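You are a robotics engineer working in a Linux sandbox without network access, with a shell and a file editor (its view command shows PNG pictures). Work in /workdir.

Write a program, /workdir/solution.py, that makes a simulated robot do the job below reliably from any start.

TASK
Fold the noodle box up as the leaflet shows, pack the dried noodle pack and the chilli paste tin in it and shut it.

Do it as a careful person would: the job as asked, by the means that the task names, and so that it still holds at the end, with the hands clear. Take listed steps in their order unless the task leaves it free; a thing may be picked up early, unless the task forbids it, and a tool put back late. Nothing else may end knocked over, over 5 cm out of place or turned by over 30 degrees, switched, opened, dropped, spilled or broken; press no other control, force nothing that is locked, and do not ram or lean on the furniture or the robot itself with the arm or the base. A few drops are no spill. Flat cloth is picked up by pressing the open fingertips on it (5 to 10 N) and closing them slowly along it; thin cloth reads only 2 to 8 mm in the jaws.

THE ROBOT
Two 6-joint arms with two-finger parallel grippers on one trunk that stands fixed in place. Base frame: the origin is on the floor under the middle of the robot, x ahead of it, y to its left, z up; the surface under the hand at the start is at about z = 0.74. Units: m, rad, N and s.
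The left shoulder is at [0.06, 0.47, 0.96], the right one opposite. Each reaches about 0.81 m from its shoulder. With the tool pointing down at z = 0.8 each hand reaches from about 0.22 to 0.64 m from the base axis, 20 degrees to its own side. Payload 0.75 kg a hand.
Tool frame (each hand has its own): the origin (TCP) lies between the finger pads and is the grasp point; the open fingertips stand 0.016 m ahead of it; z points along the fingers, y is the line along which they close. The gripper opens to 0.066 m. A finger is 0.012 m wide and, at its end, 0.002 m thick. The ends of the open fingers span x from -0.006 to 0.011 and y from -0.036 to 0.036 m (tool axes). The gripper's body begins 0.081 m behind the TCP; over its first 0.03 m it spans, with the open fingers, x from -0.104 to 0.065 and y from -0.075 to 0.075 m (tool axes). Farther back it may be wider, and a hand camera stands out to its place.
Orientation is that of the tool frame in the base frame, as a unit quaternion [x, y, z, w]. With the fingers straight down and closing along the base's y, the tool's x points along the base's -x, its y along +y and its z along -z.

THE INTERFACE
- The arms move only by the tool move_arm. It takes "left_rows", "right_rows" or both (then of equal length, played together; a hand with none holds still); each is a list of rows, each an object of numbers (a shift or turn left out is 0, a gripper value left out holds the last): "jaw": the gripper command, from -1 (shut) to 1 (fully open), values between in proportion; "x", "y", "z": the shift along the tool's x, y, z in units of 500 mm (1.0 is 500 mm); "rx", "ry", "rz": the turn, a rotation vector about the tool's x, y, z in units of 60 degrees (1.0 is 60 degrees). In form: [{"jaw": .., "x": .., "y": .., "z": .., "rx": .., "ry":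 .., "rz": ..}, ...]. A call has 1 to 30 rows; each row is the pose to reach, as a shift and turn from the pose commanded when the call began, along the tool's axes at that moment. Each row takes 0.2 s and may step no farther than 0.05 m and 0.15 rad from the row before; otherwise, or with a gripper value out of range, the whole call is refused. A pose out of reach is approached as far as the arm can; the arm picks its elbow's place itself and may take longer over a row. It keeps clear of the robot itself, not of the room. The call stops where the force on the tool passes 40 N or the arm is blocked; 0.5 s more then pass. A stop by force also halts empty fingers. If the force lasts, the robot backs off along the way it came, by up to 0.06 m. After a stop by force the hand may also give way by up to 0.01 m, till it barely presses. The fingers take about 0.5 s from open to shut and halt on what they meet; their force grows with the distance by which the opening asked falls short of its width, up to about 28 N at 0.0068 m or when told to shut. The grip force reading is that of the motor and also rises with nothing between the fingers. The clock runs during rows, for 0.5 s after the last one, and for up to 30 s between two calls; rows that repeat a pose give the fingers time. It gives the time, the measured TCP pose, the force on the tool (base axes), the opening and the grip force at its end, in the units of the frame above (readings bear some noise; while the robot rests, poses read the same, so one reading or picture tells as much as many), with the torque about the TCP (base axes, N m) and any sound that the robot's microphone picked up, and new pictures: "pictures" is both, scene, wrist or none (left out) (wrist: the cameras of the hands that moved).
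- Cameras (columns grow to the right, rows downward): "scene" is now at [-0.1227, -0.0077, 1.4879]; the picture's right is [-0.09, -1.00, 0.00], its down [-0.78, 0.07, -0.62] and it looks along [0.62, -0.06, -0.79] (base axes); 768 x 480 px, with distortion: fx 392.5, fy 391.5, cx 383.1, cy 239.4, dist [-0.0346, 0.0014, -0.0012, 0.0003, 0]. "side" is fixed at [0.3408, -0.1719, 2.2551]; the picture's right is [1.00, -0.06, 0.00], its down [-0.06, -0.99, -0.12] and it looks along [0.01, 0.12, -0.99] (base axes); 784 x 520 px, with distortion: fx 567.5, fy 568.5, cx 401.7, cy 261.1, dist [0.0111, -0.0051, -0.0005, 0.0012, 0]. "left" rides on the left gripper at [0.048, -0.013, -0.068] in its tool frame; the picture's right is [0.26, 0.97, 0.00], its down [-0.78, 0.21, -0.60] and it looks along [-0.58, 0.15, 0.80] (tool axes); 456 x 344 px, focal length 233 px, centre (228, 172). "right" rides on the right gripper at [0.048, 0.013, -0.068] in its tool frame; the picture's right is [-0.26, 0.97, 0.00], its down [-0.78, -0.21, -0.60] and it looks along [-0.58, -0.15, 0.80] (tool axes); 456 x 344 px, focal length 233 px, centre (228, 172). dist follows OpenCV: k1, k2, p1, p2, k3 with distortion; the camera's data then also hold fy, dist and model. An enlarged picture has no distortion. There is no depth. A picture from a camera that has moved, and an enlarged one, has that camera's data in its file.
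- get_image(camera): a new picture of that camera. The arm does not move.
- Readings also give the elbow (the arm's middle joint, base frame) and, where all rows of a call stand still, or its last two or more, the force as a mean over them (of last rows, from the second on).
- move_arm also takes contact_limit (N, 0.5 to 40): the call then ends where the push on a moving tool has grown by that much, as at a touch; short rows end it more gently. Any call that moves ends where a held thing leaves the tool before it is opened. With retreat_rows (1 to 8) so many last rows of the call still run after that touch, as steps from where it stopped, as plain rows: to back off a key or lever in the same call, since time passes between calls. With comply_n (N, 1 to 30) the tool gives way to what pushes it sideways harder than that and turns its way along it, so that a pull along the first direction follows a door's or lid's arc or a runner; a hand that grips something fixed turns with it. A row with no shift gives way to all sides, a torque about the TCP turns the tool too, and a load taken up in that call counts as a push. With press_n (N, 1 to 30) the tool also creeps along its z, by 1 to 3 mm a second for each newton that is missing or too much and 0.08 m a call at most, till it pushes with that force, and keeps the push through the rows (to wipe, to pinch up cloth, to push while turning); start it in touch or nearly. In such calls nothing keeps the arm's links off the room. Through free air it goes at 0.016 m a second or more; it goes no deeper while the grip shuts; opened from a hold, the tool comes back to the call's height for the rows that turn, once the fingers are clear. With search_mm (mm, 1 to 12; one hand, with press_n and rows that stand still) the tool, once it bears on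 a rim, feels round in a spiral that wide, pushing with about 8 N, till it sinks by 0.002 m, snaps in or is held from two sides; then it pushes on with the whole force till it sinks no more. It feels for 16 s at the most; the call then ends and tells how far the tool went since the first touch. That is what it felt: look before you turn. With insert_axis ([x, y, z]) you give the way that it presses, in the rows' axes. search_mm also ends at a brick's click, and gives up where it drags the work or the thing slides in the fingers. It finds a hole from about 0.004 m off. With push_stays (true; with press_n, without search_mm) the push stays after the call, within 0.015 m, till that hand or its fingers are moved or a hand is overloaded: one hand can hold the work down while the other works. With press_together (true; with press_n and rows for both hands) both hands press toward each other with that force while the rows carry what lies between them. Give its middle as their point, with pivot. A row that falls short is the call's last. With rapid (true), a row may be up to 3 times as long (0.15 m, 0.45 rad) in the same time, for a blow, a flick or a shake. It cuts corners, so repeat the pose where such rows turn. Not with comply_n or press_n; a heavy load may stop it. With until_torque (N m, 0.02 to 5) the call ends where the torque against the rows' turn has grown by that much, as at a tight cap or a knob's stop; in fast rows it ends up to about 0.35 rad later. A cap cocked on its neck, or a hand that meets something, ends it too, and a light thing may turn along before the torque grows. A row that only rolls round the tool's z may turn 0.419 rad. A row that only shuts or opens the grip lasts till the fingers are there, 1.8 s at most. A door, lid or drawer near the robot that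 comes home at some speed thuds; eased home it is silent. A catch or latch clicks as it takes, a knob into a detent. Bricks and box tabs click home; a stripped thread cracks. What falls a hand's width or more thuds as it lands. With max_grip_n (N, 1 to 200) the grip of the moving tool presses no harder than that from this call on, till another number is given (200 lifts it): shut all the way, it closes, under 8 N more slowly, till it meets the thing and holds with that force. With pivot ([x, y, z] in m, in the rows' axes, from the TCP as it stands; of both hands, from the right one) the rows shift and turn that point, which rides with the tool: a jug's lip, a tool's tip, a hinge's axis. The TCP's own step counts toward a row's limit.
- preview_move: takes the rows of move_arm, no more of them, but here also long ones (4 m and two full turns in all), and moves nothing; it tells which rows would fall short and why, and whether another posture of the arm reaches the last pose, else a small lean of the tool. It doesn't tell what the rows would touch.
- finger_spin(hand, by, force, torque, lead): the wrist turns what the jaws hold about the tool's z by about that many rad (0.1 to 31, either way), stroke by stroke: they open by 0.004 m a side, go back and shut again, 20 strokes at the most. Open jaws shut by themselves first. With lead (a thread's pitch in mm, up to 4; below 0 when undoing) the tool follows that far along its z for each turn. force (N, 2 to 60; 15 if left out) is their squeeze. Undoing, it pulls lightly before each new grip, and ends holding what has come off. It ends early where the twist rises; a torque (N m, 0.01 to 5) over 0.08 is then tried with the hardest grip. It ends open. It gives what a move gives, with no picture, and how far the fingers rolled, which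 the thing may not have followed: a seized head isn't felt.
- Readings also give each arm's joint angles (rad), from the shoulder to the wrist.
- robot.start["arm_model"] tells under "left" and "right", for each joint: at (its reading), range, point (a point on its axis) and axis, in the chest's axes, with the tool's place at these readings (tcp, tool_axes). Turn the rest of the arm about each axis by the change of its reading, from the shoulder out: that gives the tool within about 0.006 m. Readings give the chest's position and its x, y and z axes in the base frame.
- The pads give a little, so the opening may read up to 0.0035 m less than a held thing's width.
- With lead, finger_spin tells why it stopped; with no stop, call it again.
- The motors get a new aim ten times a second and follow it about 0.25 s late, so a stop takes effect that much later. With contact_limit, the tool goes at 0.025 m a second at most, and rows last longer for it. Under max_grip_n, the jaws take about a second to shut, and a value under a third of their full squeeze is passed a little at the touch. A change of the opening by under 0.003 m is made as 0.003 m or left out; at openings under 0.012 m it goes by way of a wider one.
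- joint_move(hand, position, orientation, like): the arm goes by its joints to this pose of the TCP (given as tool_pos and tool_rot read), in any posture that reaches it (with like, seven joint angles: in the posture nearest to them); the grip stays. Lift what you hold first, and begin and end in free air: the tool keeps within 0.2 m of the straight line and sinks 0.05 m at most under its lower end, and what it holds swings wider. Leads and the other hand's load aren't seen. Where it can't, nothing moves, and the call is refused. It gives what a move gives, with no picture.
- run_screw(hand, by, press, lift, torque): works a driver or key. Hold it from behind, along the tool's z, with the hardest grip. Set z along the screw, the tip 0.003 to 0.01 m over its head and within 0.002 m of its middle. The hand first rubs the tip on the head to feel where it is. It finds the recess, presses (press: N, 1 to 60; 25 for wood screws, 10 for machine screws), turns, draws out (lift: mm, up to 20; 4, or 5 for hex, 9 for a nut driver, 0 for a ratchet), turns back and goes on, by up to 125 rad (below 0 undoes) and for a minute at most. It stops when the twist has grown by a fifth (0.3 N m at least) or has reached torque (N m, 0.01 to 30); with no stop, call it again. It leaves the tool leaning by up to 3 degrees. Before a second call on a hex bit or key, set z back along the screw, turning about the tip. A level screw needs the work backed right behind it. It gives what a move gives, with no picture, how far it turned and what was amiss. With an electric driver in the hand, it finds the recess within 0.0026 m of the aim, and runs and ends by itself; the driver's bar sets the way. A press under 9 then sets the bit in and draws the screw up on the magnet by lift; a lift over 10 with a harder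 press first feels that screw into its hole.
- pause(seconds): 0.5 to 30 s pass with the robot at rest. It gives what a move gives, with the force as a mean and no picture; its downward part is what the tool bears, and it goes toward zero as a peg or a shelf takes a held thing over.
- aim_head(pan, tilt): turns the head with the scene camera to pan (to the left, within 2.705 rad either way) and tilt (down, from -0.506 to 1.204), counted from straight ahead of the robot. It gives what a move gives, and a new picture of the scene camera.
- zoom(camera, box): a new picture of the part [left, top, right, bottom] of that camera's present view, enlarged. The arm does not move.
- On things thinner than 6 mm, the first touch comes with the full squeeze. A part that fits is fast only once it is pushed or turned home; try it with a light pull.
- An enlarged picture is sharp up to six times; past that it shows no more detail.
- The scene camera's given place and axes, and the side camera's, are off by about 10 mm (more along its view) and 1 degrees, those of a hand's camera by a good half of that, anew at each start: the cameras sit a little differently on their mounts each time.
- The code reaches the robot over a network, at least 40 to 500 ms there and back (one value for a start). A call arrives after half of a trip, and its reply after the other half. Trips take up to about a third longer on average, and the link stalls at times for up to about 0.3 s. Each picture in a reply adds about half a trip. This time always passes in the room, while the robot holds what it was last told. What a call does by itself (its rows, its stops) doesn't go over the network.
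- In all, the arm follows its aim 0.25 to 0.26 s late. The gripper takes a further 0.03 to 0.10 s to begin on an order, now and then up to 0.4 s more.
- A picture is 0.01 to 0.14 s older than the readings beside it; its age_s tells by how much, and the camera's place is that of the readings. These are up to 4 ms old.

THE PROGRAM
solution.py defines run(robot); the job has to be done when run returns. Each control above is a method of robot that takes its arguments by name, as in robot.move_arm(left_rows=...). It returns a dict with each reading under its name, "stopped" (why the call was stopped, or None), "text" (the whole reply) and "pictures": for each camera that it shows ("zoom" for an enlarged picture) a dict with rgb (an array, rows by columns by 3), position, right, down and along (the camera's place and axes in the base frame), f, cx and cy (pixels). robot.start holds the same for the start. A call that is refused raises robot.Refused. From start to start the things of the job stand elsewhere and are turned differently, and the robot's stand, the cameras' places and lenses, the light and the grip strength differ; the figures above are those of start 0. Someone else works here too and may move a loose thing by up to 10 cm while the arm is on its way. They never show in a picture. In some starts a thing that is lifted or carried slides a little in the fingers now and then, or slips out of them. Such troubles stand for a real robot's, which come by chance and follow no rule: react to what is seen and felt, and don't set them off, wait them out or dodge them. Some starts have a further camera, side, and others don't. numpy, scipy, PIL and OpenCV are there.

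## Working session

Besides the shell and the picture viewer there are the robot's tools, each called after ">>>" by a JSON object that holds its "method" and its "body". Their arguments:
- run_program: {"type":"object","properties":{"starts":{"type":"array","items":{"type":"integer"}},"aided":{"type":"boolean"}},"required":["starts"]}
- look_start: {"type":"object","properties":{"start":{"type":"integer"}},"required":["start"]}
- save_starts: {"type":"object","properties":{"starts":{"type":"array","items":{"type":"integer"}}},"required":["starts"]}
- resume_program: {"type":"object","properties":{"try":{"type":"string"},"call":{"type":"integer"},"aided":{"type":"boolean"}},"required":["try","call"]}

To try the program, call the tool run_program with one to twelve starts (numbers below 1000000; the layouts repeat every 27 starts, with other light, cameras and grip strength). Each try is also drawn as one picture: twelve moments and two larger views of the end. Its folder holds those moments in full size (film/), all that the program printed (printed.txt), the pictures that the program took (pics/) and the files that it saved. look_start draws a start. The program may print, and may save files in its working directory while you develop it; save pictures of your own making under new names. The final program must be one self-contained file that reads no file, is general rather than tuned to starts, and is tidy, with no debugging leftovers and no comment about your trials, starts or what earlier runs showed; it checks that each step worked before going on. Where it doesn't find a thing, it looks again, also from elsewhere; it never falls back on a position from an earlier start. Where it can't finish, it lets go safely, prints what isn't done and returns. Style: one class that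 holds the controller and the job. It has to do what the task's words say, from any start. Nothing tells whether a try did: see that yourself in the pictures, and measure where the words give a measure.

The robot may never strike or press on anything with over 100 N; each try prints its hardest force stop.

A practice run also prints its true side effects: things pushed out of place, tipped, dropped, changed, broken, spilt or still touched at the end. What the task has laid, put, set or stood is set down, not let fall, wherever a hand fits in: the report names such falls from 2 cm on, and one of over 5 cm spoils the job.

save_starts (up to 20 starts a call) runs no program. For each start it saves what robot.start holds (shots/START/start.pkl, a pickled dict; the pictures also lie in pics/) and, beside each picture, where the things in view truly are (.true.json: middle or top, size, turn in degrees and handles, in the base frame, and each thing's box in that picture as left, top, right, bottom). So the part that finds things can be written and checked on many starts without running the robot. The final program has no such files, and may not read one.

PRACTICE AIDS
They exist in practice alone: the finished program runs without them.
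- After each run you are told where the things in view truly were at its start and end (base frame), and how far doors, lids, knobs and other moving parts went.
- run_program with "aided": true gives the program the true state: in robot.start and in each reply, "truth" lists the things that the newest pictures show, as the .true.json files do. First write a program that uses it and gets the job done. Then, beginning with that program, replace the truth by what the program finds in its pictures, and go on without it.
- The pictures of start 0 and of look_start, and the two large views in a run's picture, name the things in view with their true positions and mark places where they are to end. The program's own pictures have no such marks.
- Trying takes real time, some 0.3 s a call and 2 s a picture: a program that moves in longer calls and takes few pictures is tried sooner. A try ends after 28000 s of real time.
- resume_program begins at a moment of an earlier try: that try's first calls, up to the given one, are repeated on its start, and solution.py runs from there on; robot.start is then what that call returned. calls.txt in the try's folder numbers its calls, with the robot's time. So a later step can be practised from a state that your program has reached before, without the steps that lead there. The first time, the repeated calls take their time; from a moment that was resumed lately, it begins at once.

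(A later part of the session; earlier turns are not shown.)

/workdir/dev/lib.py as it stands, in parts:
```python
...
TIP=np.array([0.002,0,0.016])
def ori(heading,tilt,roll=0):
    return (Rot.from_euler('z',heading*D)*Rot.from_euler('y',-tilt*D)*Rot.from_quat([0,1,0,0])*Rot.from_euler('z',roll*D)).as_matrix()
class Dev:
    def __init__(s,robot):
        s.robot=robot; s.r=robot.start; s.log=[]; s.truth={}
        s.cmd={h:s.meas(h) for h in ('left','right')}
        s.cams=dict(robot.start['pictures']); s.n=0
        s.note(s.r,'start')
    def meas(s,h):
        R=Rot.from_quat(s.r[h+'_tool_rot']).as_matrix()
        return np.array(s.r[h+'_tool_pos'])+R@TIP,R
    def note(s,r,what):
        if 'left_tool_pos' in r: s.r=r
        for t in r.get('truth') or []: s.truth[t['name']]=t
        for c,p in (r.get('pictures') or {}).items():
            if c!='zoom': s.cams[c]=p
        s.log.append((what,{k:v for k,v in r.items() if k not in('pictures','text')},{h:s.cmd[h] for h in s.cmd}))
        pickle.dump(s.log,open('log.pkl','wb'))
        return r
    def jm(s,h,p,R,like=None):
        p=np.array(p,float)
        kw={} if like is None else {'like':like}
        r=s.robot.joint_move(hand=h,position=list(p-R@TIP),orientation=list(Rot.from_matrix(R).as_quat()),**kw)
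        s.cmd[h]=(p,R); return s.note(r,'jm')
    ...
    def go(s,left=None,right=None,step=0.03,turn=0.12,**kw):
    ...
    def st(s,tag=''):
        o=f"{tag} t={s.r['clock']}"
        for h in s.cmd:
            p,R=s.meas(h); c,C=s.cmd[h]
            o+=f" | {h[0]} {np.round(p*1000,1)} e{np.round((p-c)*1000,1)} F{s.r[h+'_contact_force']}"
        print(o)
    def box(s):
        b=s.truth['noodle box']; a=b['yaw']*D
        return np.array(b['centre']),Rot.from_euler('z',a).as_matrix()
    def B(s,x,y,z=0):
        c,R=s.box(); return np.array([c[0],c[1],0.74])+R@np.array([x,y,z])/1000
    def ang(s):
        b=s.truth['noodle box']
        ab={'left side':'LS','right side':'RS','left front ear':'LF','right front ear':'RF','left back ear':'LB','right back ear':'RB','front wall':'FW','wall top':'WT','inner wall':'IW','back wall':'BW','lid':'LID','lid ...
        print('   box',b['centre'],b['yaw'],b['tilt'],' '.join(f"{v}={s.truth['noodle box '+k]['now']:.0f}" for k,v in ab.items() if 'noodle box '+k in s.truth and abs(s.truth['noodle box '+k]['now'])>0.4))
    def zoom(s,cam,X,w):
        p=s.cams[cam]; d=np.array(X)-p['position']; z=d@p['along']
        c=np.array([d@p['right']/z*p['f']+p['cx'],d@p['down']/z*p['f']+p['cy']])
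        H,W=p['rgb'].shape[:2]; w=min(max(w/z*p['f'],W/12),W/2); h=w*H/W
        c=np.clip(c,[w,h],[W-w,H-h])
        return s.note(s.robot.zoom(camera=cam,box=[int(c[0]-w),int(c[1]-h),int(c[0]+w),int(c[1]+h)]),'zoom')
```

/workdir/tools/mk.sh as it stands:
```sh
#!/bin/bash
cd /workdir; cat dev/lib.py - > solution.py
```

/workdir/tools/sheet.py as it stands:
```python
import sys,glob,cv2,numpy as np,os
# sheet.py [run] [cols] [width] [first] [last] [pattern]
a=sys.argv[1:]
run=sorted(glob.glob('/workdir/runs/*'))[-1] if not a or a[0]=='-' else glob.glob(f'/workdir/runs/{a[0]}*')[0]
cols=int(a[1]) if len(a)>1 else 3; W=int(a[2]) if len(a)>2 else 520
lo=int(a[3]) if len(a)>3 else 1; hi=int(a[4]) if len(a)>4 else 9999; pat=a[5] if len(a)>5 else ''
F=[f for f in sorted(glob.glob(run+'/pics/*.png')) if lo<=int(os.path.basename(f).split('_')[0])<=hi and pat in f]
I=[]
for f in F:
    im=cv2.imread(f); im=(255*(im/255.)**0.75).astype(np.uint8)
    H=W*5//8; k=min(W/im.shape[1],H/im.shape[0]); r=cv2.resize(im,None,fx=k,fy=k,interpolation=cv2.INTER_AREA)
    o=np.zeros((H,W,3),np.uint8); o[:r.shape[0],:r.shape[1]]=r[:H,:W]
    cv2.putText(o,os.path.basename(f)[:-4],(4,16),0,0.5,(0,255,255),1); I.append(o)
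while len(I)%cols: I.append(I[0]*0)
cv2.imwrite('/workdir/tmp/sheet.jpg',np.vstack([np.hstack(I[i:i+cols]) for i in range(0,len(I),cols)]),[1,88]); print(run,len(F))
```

View /workdir/tmp/sheet.jpg

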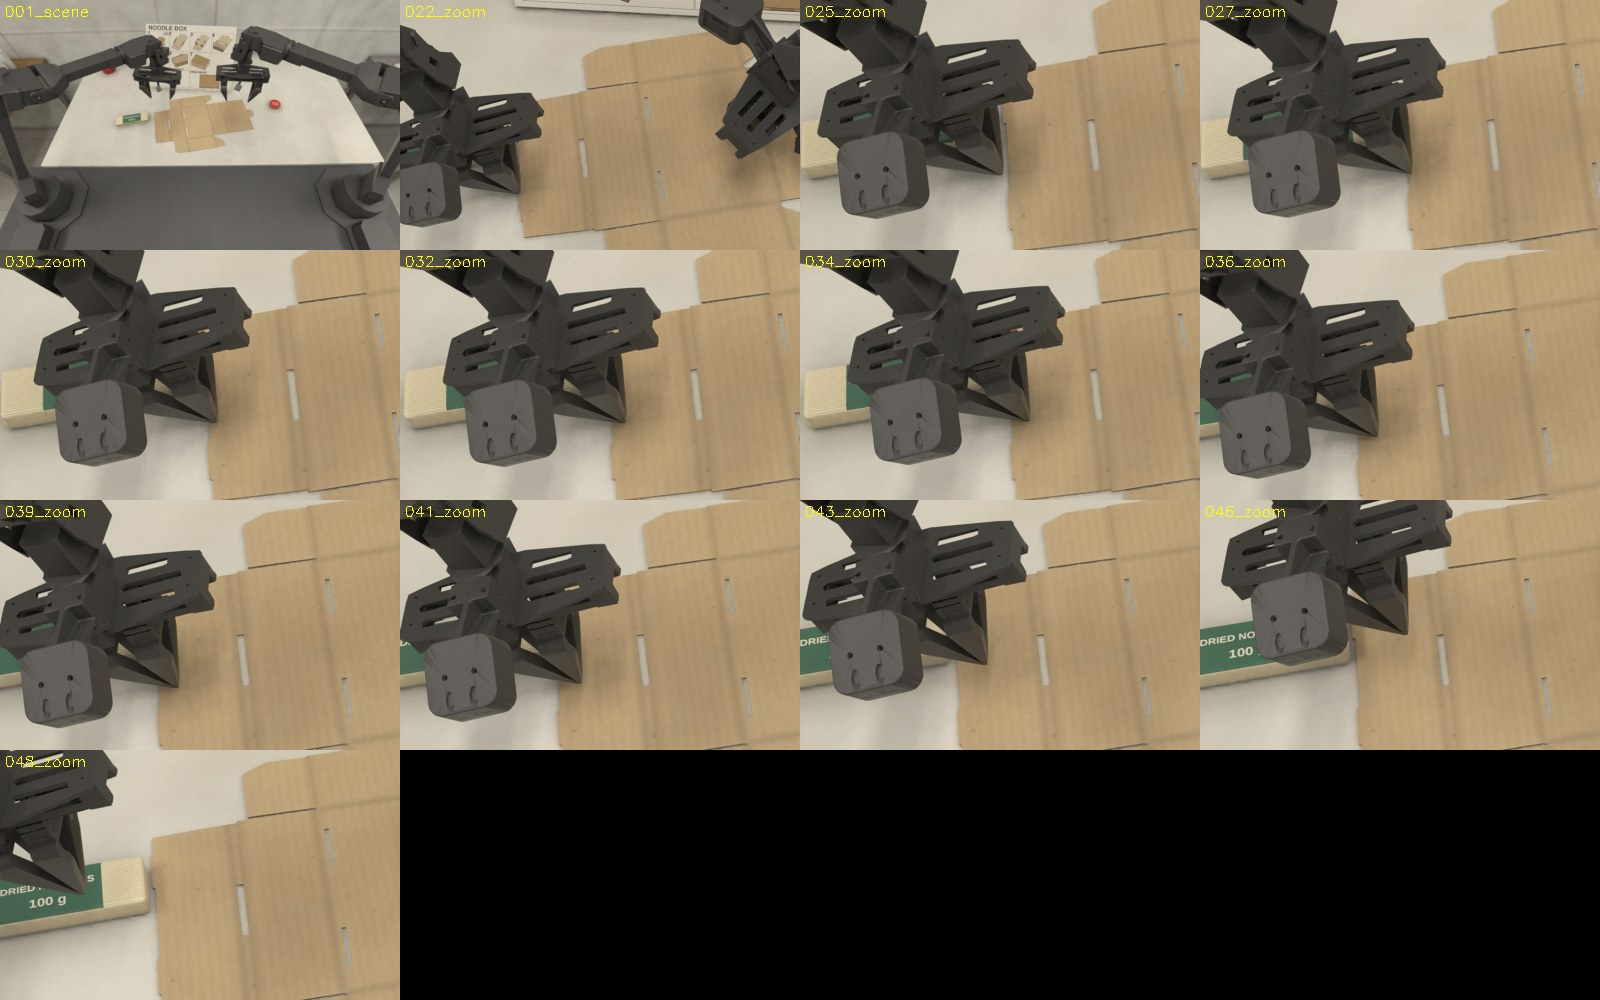

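```bash
cd /workdir; ls runs/005_start18; cat > dev/kin.py <<'E'
SIDE={'left':1,'right':-1}
LIM=np.array([[-3.054,3.054],[-1.815,1.221],[0.035,3.106],[-3.054,3.054],[-1.832,2.199],[-3.054,3.054]])
def rx(a): c,s=np.cos(a),np.sin(a); return np.array([[1,0,0],[0,c,-s],[0,s,c]])
def ry(a): c,s=np.cos(a),np.sin(a); return np.array([[c,0,s],[0,1,0],[-s,0,c]])
def rz(a): c,s=np.cos(a),np.sin(a); return np.array([[c,-s,0],[s,c,0],[0,0,1]])
M0=ry(np.pi/2)
def fk(h,q):
    m=-SIDE[h]; S=np.array([0.06,0.47*SIDE[h],0.96])
    A=rz(m*q[0]); B=A@ry(q[1]); E=S+B@[0.06,0,0.3]; C=B@ry(q[2]-np.pi/2); W=E+C@[0.3,0,0]
    F=C@rx(m*q[3]); G=F@ry(q[4]); R=G@rx(m*q[5])@M0
    p=W+R@(TIP+[0,0,0.1997])
    ax=[m*A[:,2],A[:,1],A[:,1],m*C[:,0],F[:,1],m*G[:,0]]; pt=[S,S,E,W,W,W]
    J=np.array([[*np.cross(a,p-o),*a] for a,o in zip(ax,pt)]).T
    return p,R,J,E,W
def ik(h,p,R,near=None):
    m=-SIDE[h]; d=p-R@(TIP+[0,0,0.1997])-[0.06,0.47*SIDE[h],0.96]
    q1=np.arctan2(d[1],d[0]); r=np.hypot(d[0],d[1]); L=np.linalg.norm(d); a=np.hypot(0.06,0.3); b=0.3
    if L>a+b: return None
    up=np.arctan2(d[2],r)+np.arccos((a*a+L*L-b*b)/(2*a*L)); q2=np.arctan2(0.3,0.06)-up
    f=-np.arctan2(d[2]-a*np.sin(up),r-a*np.cos(up)); q3=f-q2+np.pi/2
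    T=(rz(q1)@ry(f)).T@R@M0.T
    q5=np.arccos(np.clip(T[0,0],-1,1)); q4=np.arctan2(T[1,0],-T[2,0]); q6=np.arctan2(T[0,1],T[0,2])
    w=lambda x:(x+np.pi)%(2*np.pi)-np.pi
    Q=[np.array([m*q1,q2,q3,m*q4,q5,m*q6]),np.array([m*q1,q2,q3,m*w(q4+np.pi),-q5,m*w(q6+np.pi)])]
    if near is None: return Q[0]
    return min(Q,key=lambda q:np.abs(q-near).sum())
def q6(r,h): return np.delete(np.array(r[h+'_joint angles']),2)
E
cat > tools/an1.py <<'E'
exec(open('dev/lib.py').read()); exec(open('dev/kin.py').read())
L=pickle.load(open('runs/005_start18/log.pkl','rb'))
for h in ('left','right'):
  print(h)
  for w,r,c in L[:20]+L[-12::3]:
    if w!='go': continue
    q=q6(r,h); p,R,J,E,W=fk(h,q); Rm=Rot.from_quat(r[h+'_tool_rot']).as_matrix()
    qc=ik(h,*c[h],q); F=np.array(r[h+'_contact_force']); T=np.array(r[h+'_ft_torque'])+np.cross(-R@TIP,F)
    print(np.round((p-R@TIP-r[h+'_tool_pos'])*1000,1),'dq',np.round((q-qc)*1000),'tau',np.round(J.T@np.r_[F,T],2))
E
python3 tools/an1.py
```

```text
calls.txt
film
film.png
log.pkl
pics
printed.txt
solution.py
left
[ 0.8 -0.6  0.3] dq [ 2. 28. -3. -1.  5.  0.] tau [-0.79  0.76 -1.98 -0.07 -1.3  -0.07]
[ 0.2 -0.4 -0.1] dq [ 1.  1. -3. -5. 10.  2.] tau [-0.16 -1.61 -1.18  0.08 -0.11 -0.04]
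[ 0.4 -0.2 -0.4] dq [-1.  5. -4. -4.  9.  2.] tau [ 0.12 -1.52 -0.93  0.09  0.07 -0.07]
[ 0.9 -0.3 -0. ] dq [-1.  5. -4. -3.  6. -1.] tau [ 0.39 -1.26 -0.33  0.06  0.39 -0.06]
[ 0.4  0.1 -0.3] dq [-1.  6. -2. -3.  6.  1.] tau [-0.   -1.74 -0.74 -0.    0.2  -0.1 ]
[ 0.7 -0.2 -0.1] dq [-1.  3. -2. -4.  6.  4.] tau [-0.39 -1.34 -0.74 -0.03  0.02 -0.06]
[-0.2 -0.  -0.6] dq [-1.  4.  1. -2.  5.  1.] tau [-0.12 -1.32 -0.9   0.   -0.02 -0.07]
[-0.  -0.3 -0.5] dq [ 2. -0.  3. -2.  7.  1.] tau [ 0.18 -3.23 -0.11  0.    0.79 -0.06]
[ 0.4 -0.  -0.1] dq [ 5. -8.  3. -2. 11.  5.] tau [ 0.63 -5.26  0.24  0.1   1.51 -0.04]
[ 0.6 -0.4 -0.1] dq [ 14. -17.   8.  -0.  14.  21.] tau [ 1.02 -6.76  1.81  0.09  2.66  0.04]
[ 0.4 -0.2 -0.2] dq [ 28. -26.   8. -23.  26.  42.] tau [ 1.65 -8.66  2.39  0.4   3.82  0.17]
[ 1.2 -0.5  0. ] dq [ 44. -40.  10. -23.  25.  60.] tau [ 0.05 -0.79 -0.69  0.23 -0.01  0.1 ]
[ 0.8 -0.2 -0.4] dq [ 62. -50.  25. -39.  15.  87.] tau [ 1.54 -5.55  3.27  0.2   3.27  0.19]
[ 0.1 -0.7  0. ] dq [ 63. -22.  21. -38.   3.  75.] tau [1.47 0.43 0.86 0.22 0.52 0.01]
[0.8 0.3 0.1] dq [ 36. -34.  22. -41.  -1.  73.] tau [ 0.3   0.04  2.1  -0.16  1.08  0.03]
[ 0.6  0.  -0. ] dq [ 36.  -3.  14. -38.   4.  68.] tau [-0.08  2.33  0.87 -0.08 -0.33  0.07]
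[ 0.5 -0.2  0. ] dq [   45.  -208.     5.  -190.   170. -6024.] tau [-0.    1.24  1.06 -0.12  0.03  0.03]
right
[-0.   0.6 -0.3] dq [ 1. 10.  2.  0.  4. -1.] tau [-0.06 -1.6  -1.19 -0.05 -0.24 -0.08]
[-0.8  0.4 -1.2] dq [ 1.  7.  2. -2. 10. -1.] tau [ 0.15 -1.7  -1.05 -0.01 -0.16 -0.08]
[ 0.3 -0.3 -0.2] dq [-1.  6.  3. -3. 10. -0.] tau [-0.06 -1.19 -0.42 -0.06  0.12 -0.06]
[0.3 0.3 0.1] dq [-1.  7.  4. -1.  7.  2.] tau [ 0.25 -1.5  -0.46 -0.04  0.17 -0.09]
[0.4 0.3 0.4] dq [-1.  6.  4. -1.  6.  1.] tau [-0.17 -1.42 -0.1  -0.06  0.33 -0.03]
[ 0.5 -0.1 -0.3] dq [-1.  5.  5. -2.  7.  1.] tau [ 0.14 -1.75 -0.27 -0.03  0.33 -0.06]
[ 0.2 -0.  -0.5] dq [-1.  1.  6. -0.  7.  1.] tau [ 0.54 -3.31  0.49  0.04  1.1  -0.02]
[ 0.1 -0.1 -0.3] dq [-0. -6.  9. -1.  6. -0.] tau [-0.08 -4.15  0.23 -0.03  1.   -0.03]
[0.3 0.1 0.1] dq [-2. -8.  5.  3.  5. -4.] tau [ 0.07 -5.86 -0.73  0.07  0.71 -0.  ]
[ 0.4 -0.  -0.3] dq [ -1. -13.   8.   5.  -4.  -4.] tau [-0.52 -7.26 -1.61  0.11  0.23  0.06]
[ 0.4  0.  -0.2] dq [ -1. -17.   8.   7.  -6.  -3.] tau [-0.23 -7.11 -1.25  0.16  0.48  0.1 ]
[0.2 0.3 0.1] dq [ -1. -28.  16.   7. -13.  -5.] tau [ 0.11 -2.48 -4.1   0.15 -1.9  -0.03]
[0.7 0.1 0.3] dq [ -0. -33.  15.   6.   3.  -5.] tau [ 0.38 -5.27 -0.14  0.02  1.15 -0.05]
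[-0.2  0.6 -0.6] dq [  2. -31.  14.   7.   1.  -5.] tau [ 0.88 -4.9  -0.4   0.15  0.93 -0.01]
[-0.4  0.4 -0.6] dq [  2. -31.  14.   7.   1.  -5.] tau [ 0.24 -5.61 -1.23  0.07  0.5  -0.03]
[ 0.1  0.4 -0.4] dq [  2. -29.  10.   7.  -2.  -5.] tau [-0.24 -5.57 -2.03  0.09 -0.11  0.  ]
[0.4 0.5 0.2] dq [  2. -29.   8.   6.  -2.  -1.] tau [ 0.01 -0.78  0.04  0.11  0.1   0.09]
```

```bash
cd /workdir; python3 - <<'E'
s=open('dev/lib.py').read()
s=s.replace("class Dev:",open('dev/kin.py').read()+"KJ=np.array([46,260,230,12,60,10.])\nclass Dev:")
s=s.replace("""        kw={} if like is None else {'like':like}
""","""        q=ik(h,p,R); kw={'like':list(map(float,np.insert(q,2,0)))}
""")
s=s.replace("""        pickle.dump(s.log""","""        for l in r.get('text','').split('\\n'):
            if l and not l.startswith(('clock','left_','right_','chest','head pan','stops so','stopped')) and 'times; it has' not in l: print('   TXT',what,l[:200])
        pickle.dump(s.log""")
s=s.replace("""    def box(s):
        b=s.truth['noodle box']; a=b['yaw']*D
        return np.array(b['centre']),Rot.from_euler('z',a).as_matrix()
""","""    def fix(s):
        b=s.truth['noodle box']; s.yaw=b['yaw']; s.bx=np.array(b['centre']),Rot.from_euler('z',b['yaw']*D).as_matrix()
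    def box(s): return s.bx
    def comp(s,h,p,R,F):
        q=ik(h,p,R); J=fk(h,q)[2]
        return fk(h,q+J[:3].T@np.array(F,float)/KJ)[:2]
""")
s=s.replace("s.note(s.r,'start')","s.note(s.r,'start'); s.fix()")
open('dev/lib.py','w').write(s)
E
tools/mk.sh <<'E'
def run(robot):
    s=Dev(robot)
    s.note(robot.aim_head(pan=0.0,tilt=0.95),'head')
    RR=ori(60,35)
    s.jm('right',s.B(0,20,80),RR)
    s.go(right=[(None,None,-1)]*3+[(s.B(0,20,30),),(s.B(0,20,10),)]); s.st('30')
    s.go(right=[s.comp('right',s.B(0,20,8),RR,[0,0,-8])]*3); s.st('hold')
    for tilt in (10,25,40):
        RL=ori(s.yaw+90,tilt,-90); print(ik('left',s.B(0,-210,0),RL))
        off=RL@[0,0.017,0]
        if off[2]>0: off=-off
        T=lambda y,z:(s.B(0,y,z)-off,RL)
        s.jm('left',*T(-212,80))
        s.go(left=[(None,None,0)]*2+[T(-212,30),T(-212,10)]); s.st('above')
        s.go(left=[T(-212,1)]*2); s.st('down')
        for y,z in ((-200,0),(-194,0),(-190,0),(-186,0),(-182,0),(-180,4),(-178,8),(-176,14),(-172,24)):
            s.go(left=[T(y,z)]*2,step=0.004); s.st(str((tilt,y,z))); s.ang()
            if (y,z) in ((-186,0),(-178,8),(-172,24)): s.zoom('scene',s.B(0,-190,10),0.1)
        s.go(left=[T(-212,24),T(-212,60)]); s.ang()
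E
```

```text
(no output)
```

>>> {"method": "run_program", "body": {"starts": [6], "aided": true}}

```text
start 6: the program ran to its end; ended at 58 s after 52 calls; force stops 2, the hardest at 40 N; side effects: noodle box is still touched; picture: runs/006_start6/film.png
truly, at the start (base frame, m): noodle box middle [0.42, -0.045, 0.741], turned 170.0 degrees; dried noodle pack middle [0.367, 0.402, 0.749], turned 80.0 degrees; noodle box inside top [0.419, -0.047, 0.742], turned 170.0 degrees; chilli paste tin middle [0.459, -0.44, 0.748], turned -48.0 degrees; noodle box right front ear middle [0.314, 0.061, 0.741], turned to -0.0 degrees (shut 90.0, open 0.0); noodle box lid middle [0.389, -0.226, 0.741], turned to 0.0 degrees (shut 90.0, open 0.0); noodle box front wall middle [0.435, 0.046, 0.741], turned to -0.0 degrees (shut 90.0, open 0.0); noodle box wall top middle [0.441, 0.081, 0.741], turned to -0.0 degrees (shut 90.0, open 0.0); noodle box inner wall middle [0.447, 0.115, 0.741], turned to -0.0 degrees (shut 90.0, open 0.0); noodle box right side middle [0.299, -0.024, 0.741], turned to 0.0 degrees (shut 90.0, open 0.0); noodle box lid tongue middle [0.377, -0.296, 0.741], turned to 0.0 degrees (shut 90.0, open 0.0); noodle box back wall middle [0.404, -0.137, 0.741], turned to -0.0 degrees (shut 90.0, open 0.0); noodle box right back ear middle [0.28, -0.097, 0.741], turned to 0.0 degrees (shut 90.0, open 0.0); noodle box left back ear middle [0.535, -0.14, 0.741], turned to 0.0 degrees (shut 90.0, open 0.0); noodle box left front ear middle [0.554, 0.02, 0.741], turned to -0.0 degrees (shut 90.0, open 0.0); noodle box left side middle [0.54, -0.065, 0.741], turned to 0.0 degrees (shut 90.0, open 0.0)
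truly, at the end (base frame, m): noodle box middle [0.419, -0.057, 0.741], turned 172.0 degrees; dried noodle pack middle [0.367, 0.402, 0.749], turned 80.0 degrees; noodle box inside top [0.418, -0.059, 0.742], turned 172.0 degrees; chilli paste tin middle [0.459, -0.44, 0.748], turned -48.0 degrees; noodle box back wall middle [0.406, -0.149, 0.741], turned to -0.0 degrees (shut 90.0, open 0.0); noodle box inner wall middle [0.442, 0.104, 0.741], turned to -0.0 degrees (shut 90.0, open 0.0); noodle box left side middle [0.54, -0.074, 0.741], turned to 0.1 degrees (shut 90.0, open 0.0); noodle box wall top middle [0.437, 0.07, 0.741], turned to -0.0 degrees (shut 90.0, open 0.0); noodle box front wall middle [0.432, 0.035, 0.741], turned to 0.0 degrees (shut 90.0, open 0.0); noodle box left back ear middle [0.536, -0.149, 0.741], turned to 0.1 degrees (shut 90.0, open 0.0); noodle box right side middle [0.298, -0.039, 0.741], turned to 0.1 degrees (shut 90.0, open 0.0); noodle box right back ear middle [0.281, -0.112, 0.741], turned to 0.1 degrees (shut 90.0, open 0.0); noodle box lid middle [0.393, -0.239, 0.741], turned to 0.0 degrees (shut 90.0, open 0.0); noodle box left front ear middle [0.551, 0.012, 0.741], turned to 0.0 degrees (shut 90.0, open 0.0); noodle box right front ear middle [0.31, 0.046, 0.741], turned to 0.0 degrees (shut 90.0, open 0.0); noodle box lid tongue middle [0.383, -0.309, 0.741], turned to 0.0 degrees (shut 90.0, open 0.0)
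truly, parts that move: noodle box right front ear turns from 90 (shut) to 0 (open) degrees: -0 at the start, -0 to -0 on the way, 0 at the end; noodle box lid turns from 90 (shut) to 0 (open) degrees: 0 at the start, -0.1 to 0 on the way, 0 at the end; noodle box front wall turns from 90 (shut) to 0 (open) degrees: -0 at the start, -0 to 1.8 on the way, 0 at the end; noodle box wall top turns from 90 (shut) to 0 (open) degrees: -0 at the start, -0 to 0.7 on the way, -0 at the end; noodle box inner wall turns from 90 (shut) to 0 (open) degrees: -0 at the start, -0.1 to 0.4 on the way, -0 at the end; noodle box right side turns from 90 (shut) to 0 (open) degrees: 0 at the start, 0 to 0.1 on the way, 0.1 at the end; noodle box lid tongue turns from 90 (shut) to 0 (open) degrees: 0 at the start, 0 to 0 on the way, 0 at the end; noodle box back wall turns from 90 (shut) to 0 (open) degrees: -0 at the start, -0 to 0.1 on the way, -0 at the end
 tool's z of: [2.618, -3.491]
(40, -200, 0) t=46.0 | l [451.3 155.3 752.4] e[-1.2 16.1  1.5] F[-20.8, 19.9, 25.4] | r [414.2 -68.6 741.9] e[4.4 1.9 6.5] F[0.8, 0.1, 0.3]
   box [0.421, -0.047, 0.741] 171.0 0 
   TXT go left joints allow a turn about the tool's z of: [2.618, -3.491]
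STOP stopped in row 3 (left hand): the force on the tool passed its limit at 40 N (the readings are from after the stop); the commanded pose is now the measured one
(40, -194, 0) t=47.0 | l [451.7 154.7 752.9] e[0. 0. 0.] F[2.0, -0.9, 2.0] | r [414.1 -68.7 741.9] e[4.3 1.9 6.4] F[-2.0, -1.8, 2.7]
   box [0.421, -0.047, 0.741] 171.0 0 
   TXT go left joints allow a turn about the tool's z of: [2.618, -3.491]
(40, -190, 0) t=49.2 | l [449.8 130.8 753.7] e[-0.9  1.5  2.8] F[-6.3, 3.3, 5.1] | r [414.1 -68.5 742.1] e[4.4 2.1 6.6] F[-1.1, -1.5, 1.0]
   box [0.421, -0.047, 0.741] 171.0 0 
   TXT go left joints allow a turn about the tool's z of: [2.618, -3.491]
(40, -186, 0) t=50.3 | l [450.6 129.3 752.9] e[0.6 3.9 1.9] F[-5.2, 3.7, 2.9] | r [414.1 -68.5 742.1] e[4.4 2.1 6.6] F[-0.6, 0.0, 0.2]
   box [0.421, -0.047, 0.741] 171.0 0 
   TXT go left joints allow a turn about the tool's z of: [2.618, -3.491]
(40, -182, 0) t=51.3 | l [450.3 124.1 753.4] e[1.  2.6 2.5] F[-6.3, 3.7, 3.5] | r [414.2 -68.5 742.2] e[4.5 2.1 6.7] F[-1.5, 0.0, 0.9]
   box [0.421, -0.052, 0.741] 171.0 0 
   TXT go left joints allow a turn about the tool's z of: [2.618, -3.316]
(40, -180, 4) t=52.5 | l [450.1 123.5 753.4] e[ 1.1  4.1 -1.5] F[-0.4, 1.0, 0.1] | r [414.2 -68.5 742.2] e[4.5 2.1 6.7] F[-0.4, -1.7, 0.5]
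   box [0.421, -0.053, 0.741] 171.0 0 
   TXT go left joints allow a turn about the tool's z of: [2.618, -3.316]
(40, -178, 8) t=53.7 | l [449.4 122.7 753.4] e[ 0.7  5.2 -5.5] F[0.2, 1.8, -1.4] | r [414.2 -68.5 742.2] e[4.5 2.1 6.7] F[-0.1, -0.5, -0.4]
   box [0.42, -0.053, 0.741] 171.0 0 
   TXT go left joints allow a turn about the tool's z of: [2.618, -3.316]
(40, -176, 14) t=55.0 | l [446.  119.9 754.1] e[ -2.3   4.4 -10.9] F[-0.6, 0.1, -5.0] | r [414.2 -68.5 742.2] e[4.5 2.1 6.7] F[-1.1, -0.7, 0.1]
   box [0.419, -0.056, 0.741] 172.0 0 
   TXT go left joints allow a turn about the tool's z of: [2.618, -3.316]
(40, -172, 24) t=56.4 | l [444.6 115.7 763.7] e[ -3.1   4.1 -11.3] F[3.0, -1.9, -5.6] | r [414.2 -68.4 742.2] e[4.5 2.2 6.7] F[-1.5, -1.2, -0.8]
   box [0.419, -0.057, 0.741] 172.0 0 
   TXT go left joints allow a turn about the tool's z of: [2.618, -3.316]
   box [0.419, -0.057, 0.741] 172.0 0
```

```bash
cd /workdir; grep -v "joints allow" runs/006_start6/printed.txt | cut -c1-170 | awk '/^   box/{printf "%s\n",$0; next}{printf "\n%s",$0}' | grep -v '^$' | head -36; python3 tools/sheet.py - 3 520 2
```

```text
30 t=5.5 | l [341.   80.1 980.5] e[0.  0.  0.2] F[-2.4, 3.3, -1.7] | r [412.4 -68.6 745.9] e[-4.2 -3.9 -4.1] F[-1.7, -1.9, 3.6]
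hold t=6.6 | l [341.   80.1 980.6] e[0.  0.  0.3] F[-2.0, 2.4, -0.6] | r [412.1 -69.  741.7] e[2.3 1.6 6.2] F[-3.1, -4.5, 12.4]
[0.5909 0.7607 1.4683 0.2125 0.8527 0.281 ]
above t=9.8 | l [453.8 149.6 749.9] e[-0.1  2.3 -3. ] F[1.1, -1.2, 2.6] | r [412.2 -68.9 741.7] e[2.4 1.7 6.2] F[-4.2, -4.3, 11.8]
down t=10.7 | l [453.7 149.6 742.9] e[-0.2  2.3 -1. ] F[-0.5, 0.0, 10.2] | r [412.3 -68.9 741.6] e[2.5 1.7 6.1] F[-2.3, -3.0, 11.1]
(10, -200, 0) t=12.3 | l [454.4 149.4 742.6] e[ 2.6 13.9 -0.3] F[-13.1, 14.1, 18.6] | r [412.5 -68.9 741.5] e[2.7 1.7 6. ] F[-2.3, -3.1, 11.5]   box [0.42, -0.044, 0.741] 170.0 0 
(10, -194, 0) t=13.5 | l [455.  148.8 742.6] e[ 4.2 19.2 -0.3] F[-15.0, 17.5, 19.6] | r [412.5 -69.  741.5] e[2.7 1.6 6. ] F[-2.2, -3.0, 10.6]   box [0.42, -0.044, 0.741] 170.0 0 
(10, -190, 0) t=14.6 | l [455.3 148.5 742.6] e[ 5.2 22.9 -0.3] F[-15.9, 19.3, 20.8] | r [412.6 -68.9 741.4] e[2.8 1.7 5.9] F[-3.5, -3.6, 12.4]   box [0.42, -0.044, 0.741] 170.0 0 
(10, -186, 0) t=15.6 | l [456.1 146.1 742.5] e[ 6.7 24.4 -0.4] F[-17.0, 20.2, 20.9] | r [412.6 -68.9 741.4] e[2.8 1.7 5.9] F[-2.4, -3.6, 11.8]   box [0.42, -0.044, 0.741] 170.0 0 
(10, -182, 0) t=16.7 | l [456.7 144.5 742.5] e[ 8.  26.8 -0.4] F[-18.0, 21.8, 21.8] | r [412.6 -68.9 741.4] e[2.8 1.7 5.9] F[-2.5, -3.6, 12.4]   box [0.42, -0.044, 0.741] 170.0 0 
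(10, -180, 4) t=17.8 | l [456.4 136.3 742.8] e[ 8.1 20.6 -4.1] F[-6.9, 10.6, 10.2] | r [412.5 -68.7 741.5] e[2.7 1.9 6. ] F[-3.8, -5.6, 12.8]   box [0.42, -0.044, 0.741] 170.0 0 
(10, -178, 8) t=19.0 | l [451.2 129.4 742.8] e[ 3.2 15.6 -8.1] F[-6.2, 9.3, 3.9] | r [412.5 -68.7 741.6] e[2.7 1.9 6.1] F[-4.0, -5.0, 12.9]   box [0.42, -0.044, 0.741] 171.0 0 
(10, -176, 14) t=20.3 | l [451.3 129.3 745.2] e[  3.7  17.5 -11.7] F[-6.8, 11.3, 1.1] | r [412.5 -68.7 741.6] e[2.7 1.9 6.1] F[-3.6, -5.5, 13.5]   box [0.42, -0.044, 0.741] 171.0 0 FW=1
(10, -172, 24) t=21.7 | l [451.5 129.1 747.8] e[  4.6  21.2 -19.1] F[-1.5, 5.6, -2.8] | r [412.5 -68.7 741.6] e[2.7 1.9 6.1] F[-4.0, -6.0, 12.8]   box [0.42, -0.044, 0.741] 171.0 0 FW=2 WT=1
   box [0.42, -0.044, 0.741] 171.0 0 FW=1 WT=1
[ 0.4859  0.7483  1.5682  0.6081  0.7813 -0.1178]
above t=25.9 | l [451.8 149.7 753.4] e[-2.3  1.1 -3.8] F[0.8, -0.5, 2.4] | r [412.6 -68.6 741.7] e[2.8 2.  6.2] F[-3.2, -3.8, 12.0]
down t=26.9 | l [452.2 149.6 748. ] e[-2.   1.  -0.2] F[-2.0, 3.2, 10.9] | r [412.7 -68.6 741.6] e[2.9 2.  6.1] F[-1.1, -2.5, 10.7]
(25, -200, 0) t=28.5 | l [453.  149.5 748. ] e[ 0.9 12.7  0.8] F[-15.4, 14.4, 18.2] | r [412.8 -68.7 741.6] e[3.  1.9 6.1] F[-1.8, -1.9, 10.8]   box [0.421, -0.044, 0.741] 171.0 0 FW=1 WT=1
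(25, -194, 0) t=29.7 | l [453.5 149.1 747.9] e[ 2.4 18.2  0.7] F[-18.0, 17.8, 22.4] | r [412.9 -68.7 741.5] e[3.1 1.9 6. ] F[-0.7, -1.1, 10.2]   box [0.421, -0.044, 0.741] 171.0 0 FW=1 WT=1
(25, -190, 0) t=30.7 | l [453.8 148.8 747.8] e[ 3.4 21.9  0.6] F[-21.3, 22.1, 24.4] | r [413.  -68.7 741.4] e[3.2 1.9 5.9] F[-2.0, -1.8, 10.5]   box [0.42, -0.044, 0.741] 171.0 0 FW=1 WT=1
STOP stopped in row 2 (left hand): the force on the tool passed its limit at 40 N (the readings are from after the stop); the commanded pose is now the measured one
(25, -186, 0) t=31.7 | l [454.2 148.1 748.1] e[0. 0. 0.] F[1.7, 0.0, 0.8] | r [413.  -67.9 741.6] e[3.2 2.7 6.1] F[0.5, 0.1, 2.1]   box [0.421, -0.043, 0.741] 171.0 0 WT=1
(25, -182, 0) t=34.2 | l [454.6 129.5 748.1] e[ 5.7 10.5  0.9] F[-5.9, 7.4, 3.5] | r [413.8 -68.2 742. ] e[4.  2.4 6.5] F[-0.2, -0.1, 2.7]   box [0.422, -0.044, 0.741] 170.0 0 
(25, -180, 4) t=35.4 | l [455.3 127.8 749.3] e[ 6.7 10.7 -1.8] F[-5.9, 6.6, 1.0] | r [414.2 -68.7 742. ] e[4.4 1.9 6.5] F[0.9, -0.7, 2.0]   box [0.422, -0.045, 0.741] 170.0 0 
(25, -178, 8) t=36.5 | l [453.9 127.2 749.2] e[ 5.6 12.1 -5.9] F[-3.3, 5.2, -0.6] | r [414.4 -68.7 741.9] e[4.6 1.9 6.4] F[0.6, -1.4, 2.0]   box [0.422, -0.046, 0.741] 171.0 0 
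(25, -176, 14) t=37.8 | l [451.2 126.6 749.9] e[  3.3  13.4 -11.3] F[2.4, 2.1, -5.2] | r [414.6 -68.9 742. ] e[4.8 1.6 6.5] F[0.9, -1.2, 2.4]   box [0.421, -0.047, 0.741] 171.0 0 
(25, -172, 24) t=39.2 | l [443.5 113.  758.5] e[ -3.6   3.8 -12.7] F[0.3, -0.3, -6.0] | r [414.7 -69.  742. ] e[4.9 1.6 6.5] F[1.8, 0.0, 2.0]   box [0.421, -0.047, 0.741] 171.0 0 
   box [0.421, -0.047, 0.741] 171.0 0 
[ 0.3866  0.7911  1.6178  0.9907  0.85   -0.5149]
above t=43.4 | l [449.8 155.3 756.2] e[-4.7  4.3 -4.7] F[-2.0, 1.6, 3.0] | r [414.6 -69.  742. ] e[4.8 1.6 6.5] F[0.3, 0.4, 0.6]
down t=44.4 | l [450.1 155.8 752.6] e[-4.4  4.8  0.6] F[-10.3, 7.6, 16.0] | r [414.3 -68.6 742. ] e[4.5 1.9 6.6] F[0.0, 0.5, 0.5]
(40, -200, 0) t=46.0 | l [451.3 155.3 752.4] e[-1.2 16.1  1.5] F[-20.8, 19.9, 25.4] | r [414.2 -68.6 741.9] e[4.4 1.9 6.5] F[0.8, 0.1, 0.3]   box [0.421, -0.047, 0.741] 171.0 0 
STOP stopped in row 3 (left hand): the force on the tool passed its limit at 40 N (the readings are from after the stop); the commanded pose is now the measured one
(40, -194, 0) t=47.0 | l [451.7 154.7 752.9] e[0. 0. 0.] F[2.0, -0.9, 2.0] | r [414.1 -68.7 741.9] e[4.3 1.9 6.4] F[-2.0, -1.8, 2.7]   box [0.421, -0.047, 0.741] 171.0 0 
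(40, -190, 0) t=49.2 | l [449.8 130.8 753.7] e[-0.9  1.5  2.8] F[-6.3, 3.3, 5.1] | r [414.1 -68.5 742.1] e[4.4 2.1 6.6] F[-1.1, -1.5, 1.0]   box [0.421, -0.047, 0.741] 171.0 0 
/workdir/runs/006_start6 9
```

View /workdir/tmp/sheet.jpg

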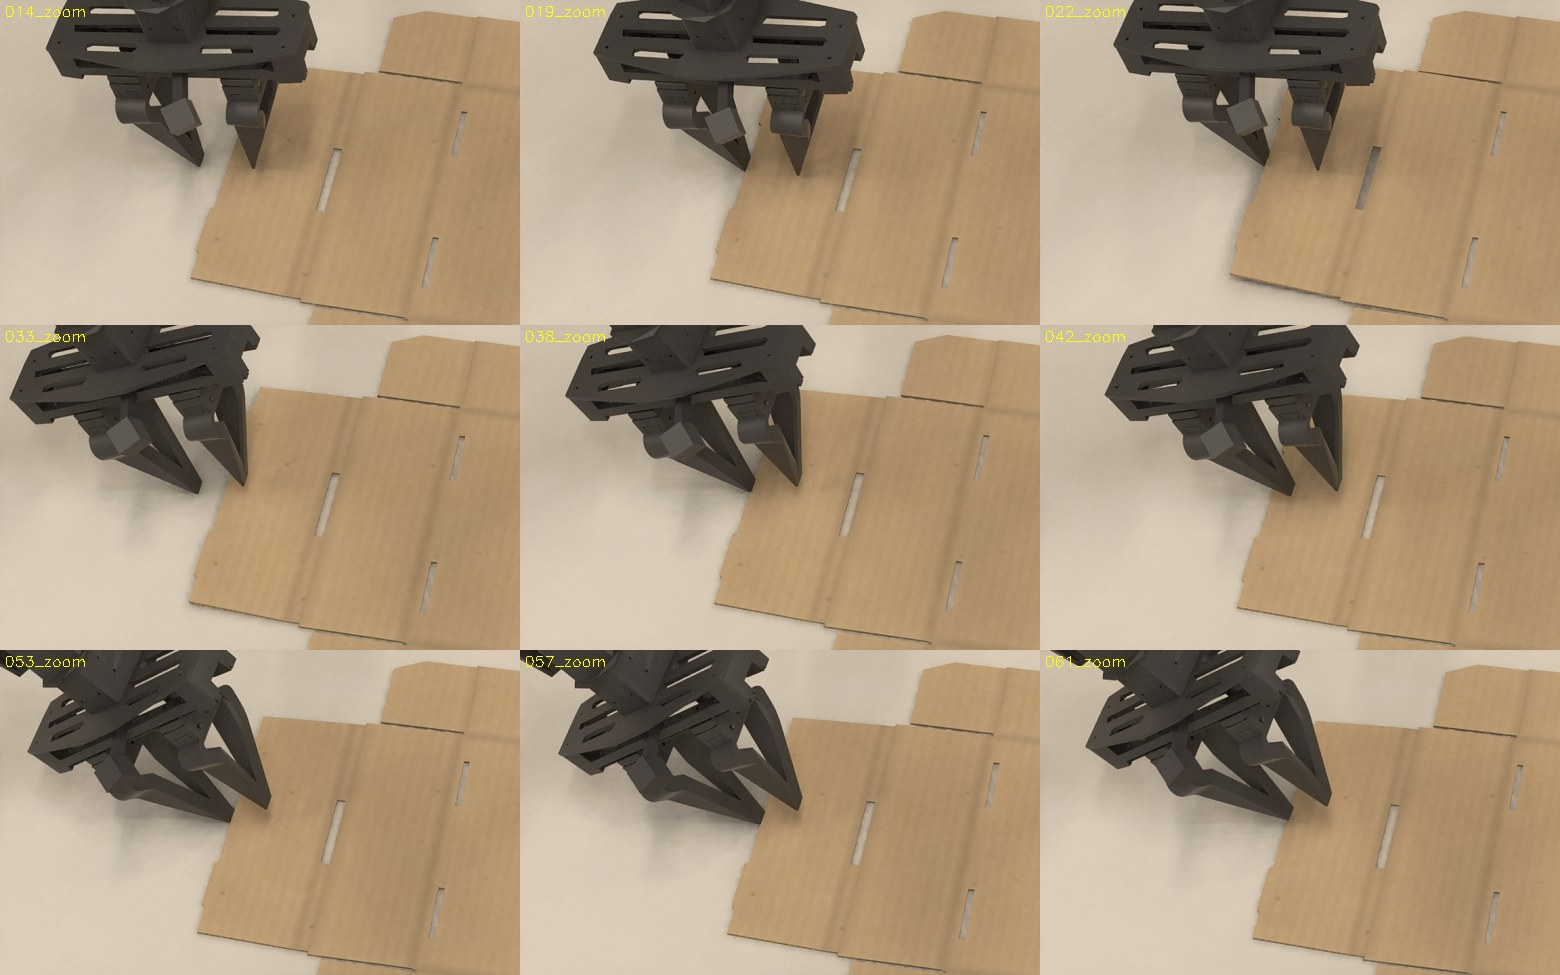

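```bash
cd /workdir; sed -i "s/'stops so','stopped')/'stops so','stopped','left joints allow','right joints allow')/" dev/lib.py; tools/mk.sh <<'E'
def run(robot):
    s=Dev(robot)
    s.note(robot.aim_head(pan=0.0,tilt=0.95),'head')
    for h in ('left','right'): s.jm(h,[0.35,0.4*SIDE[h],1.0],ori(0,0))
    s.zoom('scene',s.B(0,30,0),0.32)
    c=s.B(0,0,0)
    for h in ('left','right'):
        m=SIDE[h]
        for dx,dy,z,hd,tilt,roll in ((-0.1,0.12,0.13,-54,10,0),(-0.1,0.08,0.1,-54,25,45),(-0.02,0.12,0.12,-54,10,-60),(-0.1,0.0,0.1,-70,25,0),(-0.12,0.1,0.08,-20,25,0),(-0.1,0.1,0.1,-54,20,90)):
            p=c+[dx,dy*m,z]; R=ori(hd*m,tilt,roll*m)
            s.jm(h,p,R)
            for d in ((0,0,1),(0,0,-1),(1,0,0),(-1,0,0),(0,1,0),(0,-1,0)):
                s.go(**{h:[(p+np.array(d)*0.025,),(p,)]},step=0.013,**({'pictures':'wrist'} if d[2] else {}))
        s.jm(h,[0.35,0.4*m,1.0],ori(0,0))
E
```

```text
(no output)
```

>>> {"method": "run_program", "body": {"starts": [6,20], "aided": true}}

```text
start 6: the program ran to its end; ended at 131 s after 90 calls; force stops 0; side effects: none; picture: runs/007_start6/film.png
truly, at the start (base frame, m): noodle box middle [0.42, -0.045, 0.741], turned 170.0 degrees; dried noodle pack middle [0.367, 0.402, 0.749], turned 80.0 degrees; noodle box inside top [0.419, -0.047, 0.742], turned 170.0 degrees; chilli paste tin middle [0.459, -0.44, 0.748], turned -48.0 degrees; noodle box right front ear middle [0.314, 0.061, 0.741], turned to -0.0 degrees (shut 90.0, open 0.0); noodle box lid middle [0.389, -0.226, 0.741], turned to 0.0 degrees (shut 90.0, open 0.0); noodle box front wall middle [0.435, 0.046, 0.741], turned to -0.0 degrees (shut 90.0, open 0.0); noodle box wall top middle [0.441, 0.081, 0.741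], turned to -0.0 degrees (shut 90.0, open 0.0); noodle box inner wall middle [0.447, 0.115, 0.741], turned to -0.0 degrees (shut 90.0, open 0.0); noodle box right side middle [0.299, -0.024, 0.741], turned to 0.0 degrees (shut 90.0, open 0.0); noodle box lid tongue middle [0.377, -0.296, 0.741], turned to 0.0 degrees (shut 90.0, open 0.0); noodle box back wall middle [0.404, -0.137, 0.741], turned to -0.0 degrees (shut 90.0, open 0.0); noodle box right back ear middle [0.28, -0.097, 0.741], turned to 0.0 degrees (shut 90.0, open 0.0); noodle box left back ear middle [0.535, -0.14, 0.741], turned to 0.0 degrees (shut 90.0, open 0.0); noodle box left front ear middle [0.554, 0.02, 0.741], turned to -0.0 degrees (shut 90.0, open 0.0); noodle box left side middle [0.54, -0.065, 0.741], turned to 0.0 degrees (shut 90.0, open 0.0)
truly, at the end (base frame, m): noodle box middle [0.42, -0.045, 0.741], turned 170.0 degrees; dried noodle pack middle [0.367, 0.402, 0.749], turned 80.0 degrees; noodle box inside top [0.419, -0.047, 0.742], turned 170.0 degrees; chilli paste tin middle [0.459, -0.44, 0.748], turned -48.0 degrees; noodle box lid tongue middle [0.377, -0.296, 0.741], turned to 0.0 degrees (shut 90.0, open 0.0); noodle box lid middle [0.389, -0.226, 0.741], turned to 0.0 degrees (shut 90.0, open 0.0); noodle box back wall middle [0.404, -0.137, 0.741], turned to -0.0 degrees (shut 90.0, open 0.0); noodle box inner wall middle [0.447, 0.115, 0.741], turned to -0.0 degrees (shut 90.0, open 0.0); noodle box right back ear middle [0.28, -0.097, 0.741], turned to 0.0 degrees (shut 90.0, open 0.0); noodle box left back ear middle [0.535, -0.14, 0.741], turned to 0.0 degrees (shut 90.0, open 0.0); noodle box wall top middle [0.441, 0.081, 0.741], turned to -0.0 degrees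 (shut 90.0, open 0.0); noodle box right front ear middle [0.314, 0.061, 0.741], turned to -0.0 degrees (shut 90.0, open 0.0)
truly, parts that move: noodle box right front ear turns from 90 (shut) to 0 (open) degrees: -0 at the start, -0 to -0 on the way, -0 at the end; noodle box lid turns from 90 (shut) to 0 (open) degrees: 0 at the start, 0 to 0 on the way, 0 at the end; noodle box front wall turns from 90 (shut) to 0 (open) degrees: -0 at the start, -0 to -0 on the way, -0 at the end; noodle box wall top turns from 90 (shut) to 0 (open) degrees: -0 at the start, -0 to -0 on the way, -0 at the end; noodle box inner wall turns from 90 (shut) to 0 (open) degrees: -0 at the start, -0 to -0 on the way, -0 at the end; noodle box right side turns from 90 (shut) to 0 (open) degrees: 0 at the start, 0 to 0 on the way, 0 at the end; noodle box lid tongue turns from 90 (shut) to 0 (open) degrees: 0 at the start, 0 to 0 on the way, 0 at the end; noodle box back wall turns from 90 (shut) to 0 (open) degrees: -0 at the start, -0 to -0 on the way, -0 at the end

start 20: the program ran to its end; ended at 134 s after 90 calls; force stops 0; side effects: none; picture: runs/007_start20/film.png
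truly, at the start (base frame, m): noodle box middle [0.443, 0.11, 0.741], turned 158.0 degrees; dried noodle pack middle [0.518, 0.465, 0.749], turned 162.0 degrees; noodle box inside top [0.442, 0.108, 0.742], turned 158.0 degrees; chilli paste tin middle [0.445, -0.302, 0.748], turned -138.0 degrees; noodle box inner wall middle [0.504, 0.26, 0.741], turned to -0.0 degrees (shut 90.0, open 0.0); noodle box wall top middle [0.491, 0.228, 0.741], turned to -0.0 degrees (shut 90.0, open 0.0); noodle box front wall middle [0.478, 0.196, 0.741], turned to -0.0 degrees (shut 90.0, open 0.0); noodle box right front ear middle [0.362, 0.236, 0.741], turned to -0.0 degrees (shut 90.0, open 0.0); noodle box lid middle [0.374, -0.061, 0.741], turned to 0.0 degrees (shut 90.0, open 0.0); noodle box lid tongue middle [0.348, -0.126, 0.741], turned to 0.0 degrees (shut 90.0, open 0.0); noodle box left front ear middle [0.588, 0.145, 0.741], turned to -0.0 degrees (shut 90.0, open 0.0); noodle box right side middle [0.33, 0.156, 0.741], turned to 0.0 degrees (shut 90.0, open 0.0); noodle box back wall middle [0.408, 0.023, 0.741], turned to -0.0 degrees (shut 90.0, open 0.0); noodle box right back ear middle [0.295, 0.089, 0.741], turned to 0.0 degrees (shut 90.0, open 0.0); noodle box left side middle [0.556, 0.065, 0.741], turned to 0.0 degrees (shut 90.0, open 0.0); noodle box left back ear middle [0.535, -0.007, 0.741], turned to 0.0 degrees (shut 90.0, open 0.0)
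truly, at the end (base frame, m): noodle box middle [0.443, 0.11, 0.741], turned 158.0 degrees; dried noodle pack middle [0.518, 0.465, 0.749], turned 162.0 degrees; noodle box inside top [0.442, 0.108, 0.742], turned 158.0 degrees; chilli paste tin middle [0.445, -0.302, 0.748], turned -138.0 degrees; noodle box right front ear middle [0.362, 0.236, 0.741], turned to -0.0 degrees (shut 90.0, open 0.0); noodle box inner wall middle [0.504, 0.26, 0.741], turned to -0.0 degrees (shut 90.0, open 0.0); noodle box wall top middle [0.491, 0.228, 0.741], turned to -0.0 degrees (shut 90.0, open 0.0); noodle box front wall middle [0.478, 0.196, 0.741], turned to -0.0 degrees (shut 90.0, open 0.0); noodle box right side middle [0.33, 0.156, 0.741], turned to 0.0 degrees (shut 90.0, open 0.0); noodle box lid tongue middle [0.348, -0.126, 0.741], turned to 0.0 degrees (shut 90.0, open 0.0); noodle box right back ear middle [0.295, 0.089, 0.741], turned to 0.0 degrees (shut 90.0, open 0.0); noodle box lid middle [0.374, -0.061, 0.741], turned to 0.0 degrees (shut 90.0, open 0.0); noodle box left front ear middle [0.588, 0.145, 0.741], turned to -0.0 degrees (shut 90.0, open 0.0)
truly, parts that move: noodle box inner wall turns from 90 (shut) to 0 (open) degrees: -0 at the start, -0 to -0 on the way, -0 at the end; noodle box wall top turns from 90 (shut) to 0 (open) degrees: -0 at the start, -0 to -0 on the way, -0 at the end; noodle box front wall turns from 90 (shut) to 0 (open) degrees: -0 at the start, -0 to -0 on the way, -0 at the end; noodle box right front ear turns from 90 (shut) to 0 (open) degrees: -0 at the start, -0 to -0 on the way, -0 at the end; noodle box lid turns from 90 (shut) to 0 (open) degrees: 0 at the start, 0 to 0 on the way, 0 at the end; noodle box lid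 tongue turns from 90 (shut) to 0 (open) degrees: 0 at the start, 0 to 0 on the way, 0 at the end; noodle box left front ear turns from 90 (shut) to 0 (open) degrees: -0 at the start, -0 to -0 on the way, -0 at the end; noodle box right side turns from 90 (shut) to 0 (open) degrees: 0 at the start, 0 to 0 on the way, 0 at the end
```

```bash
cd /workdir; ls runs; python3 tools/sheet.py - 7 228 1 999 t.png
```

```text
003_start5
004_start18
005_start18
006_start6
007_start20
007_start6
/workdir/runs/007_start6 24
```

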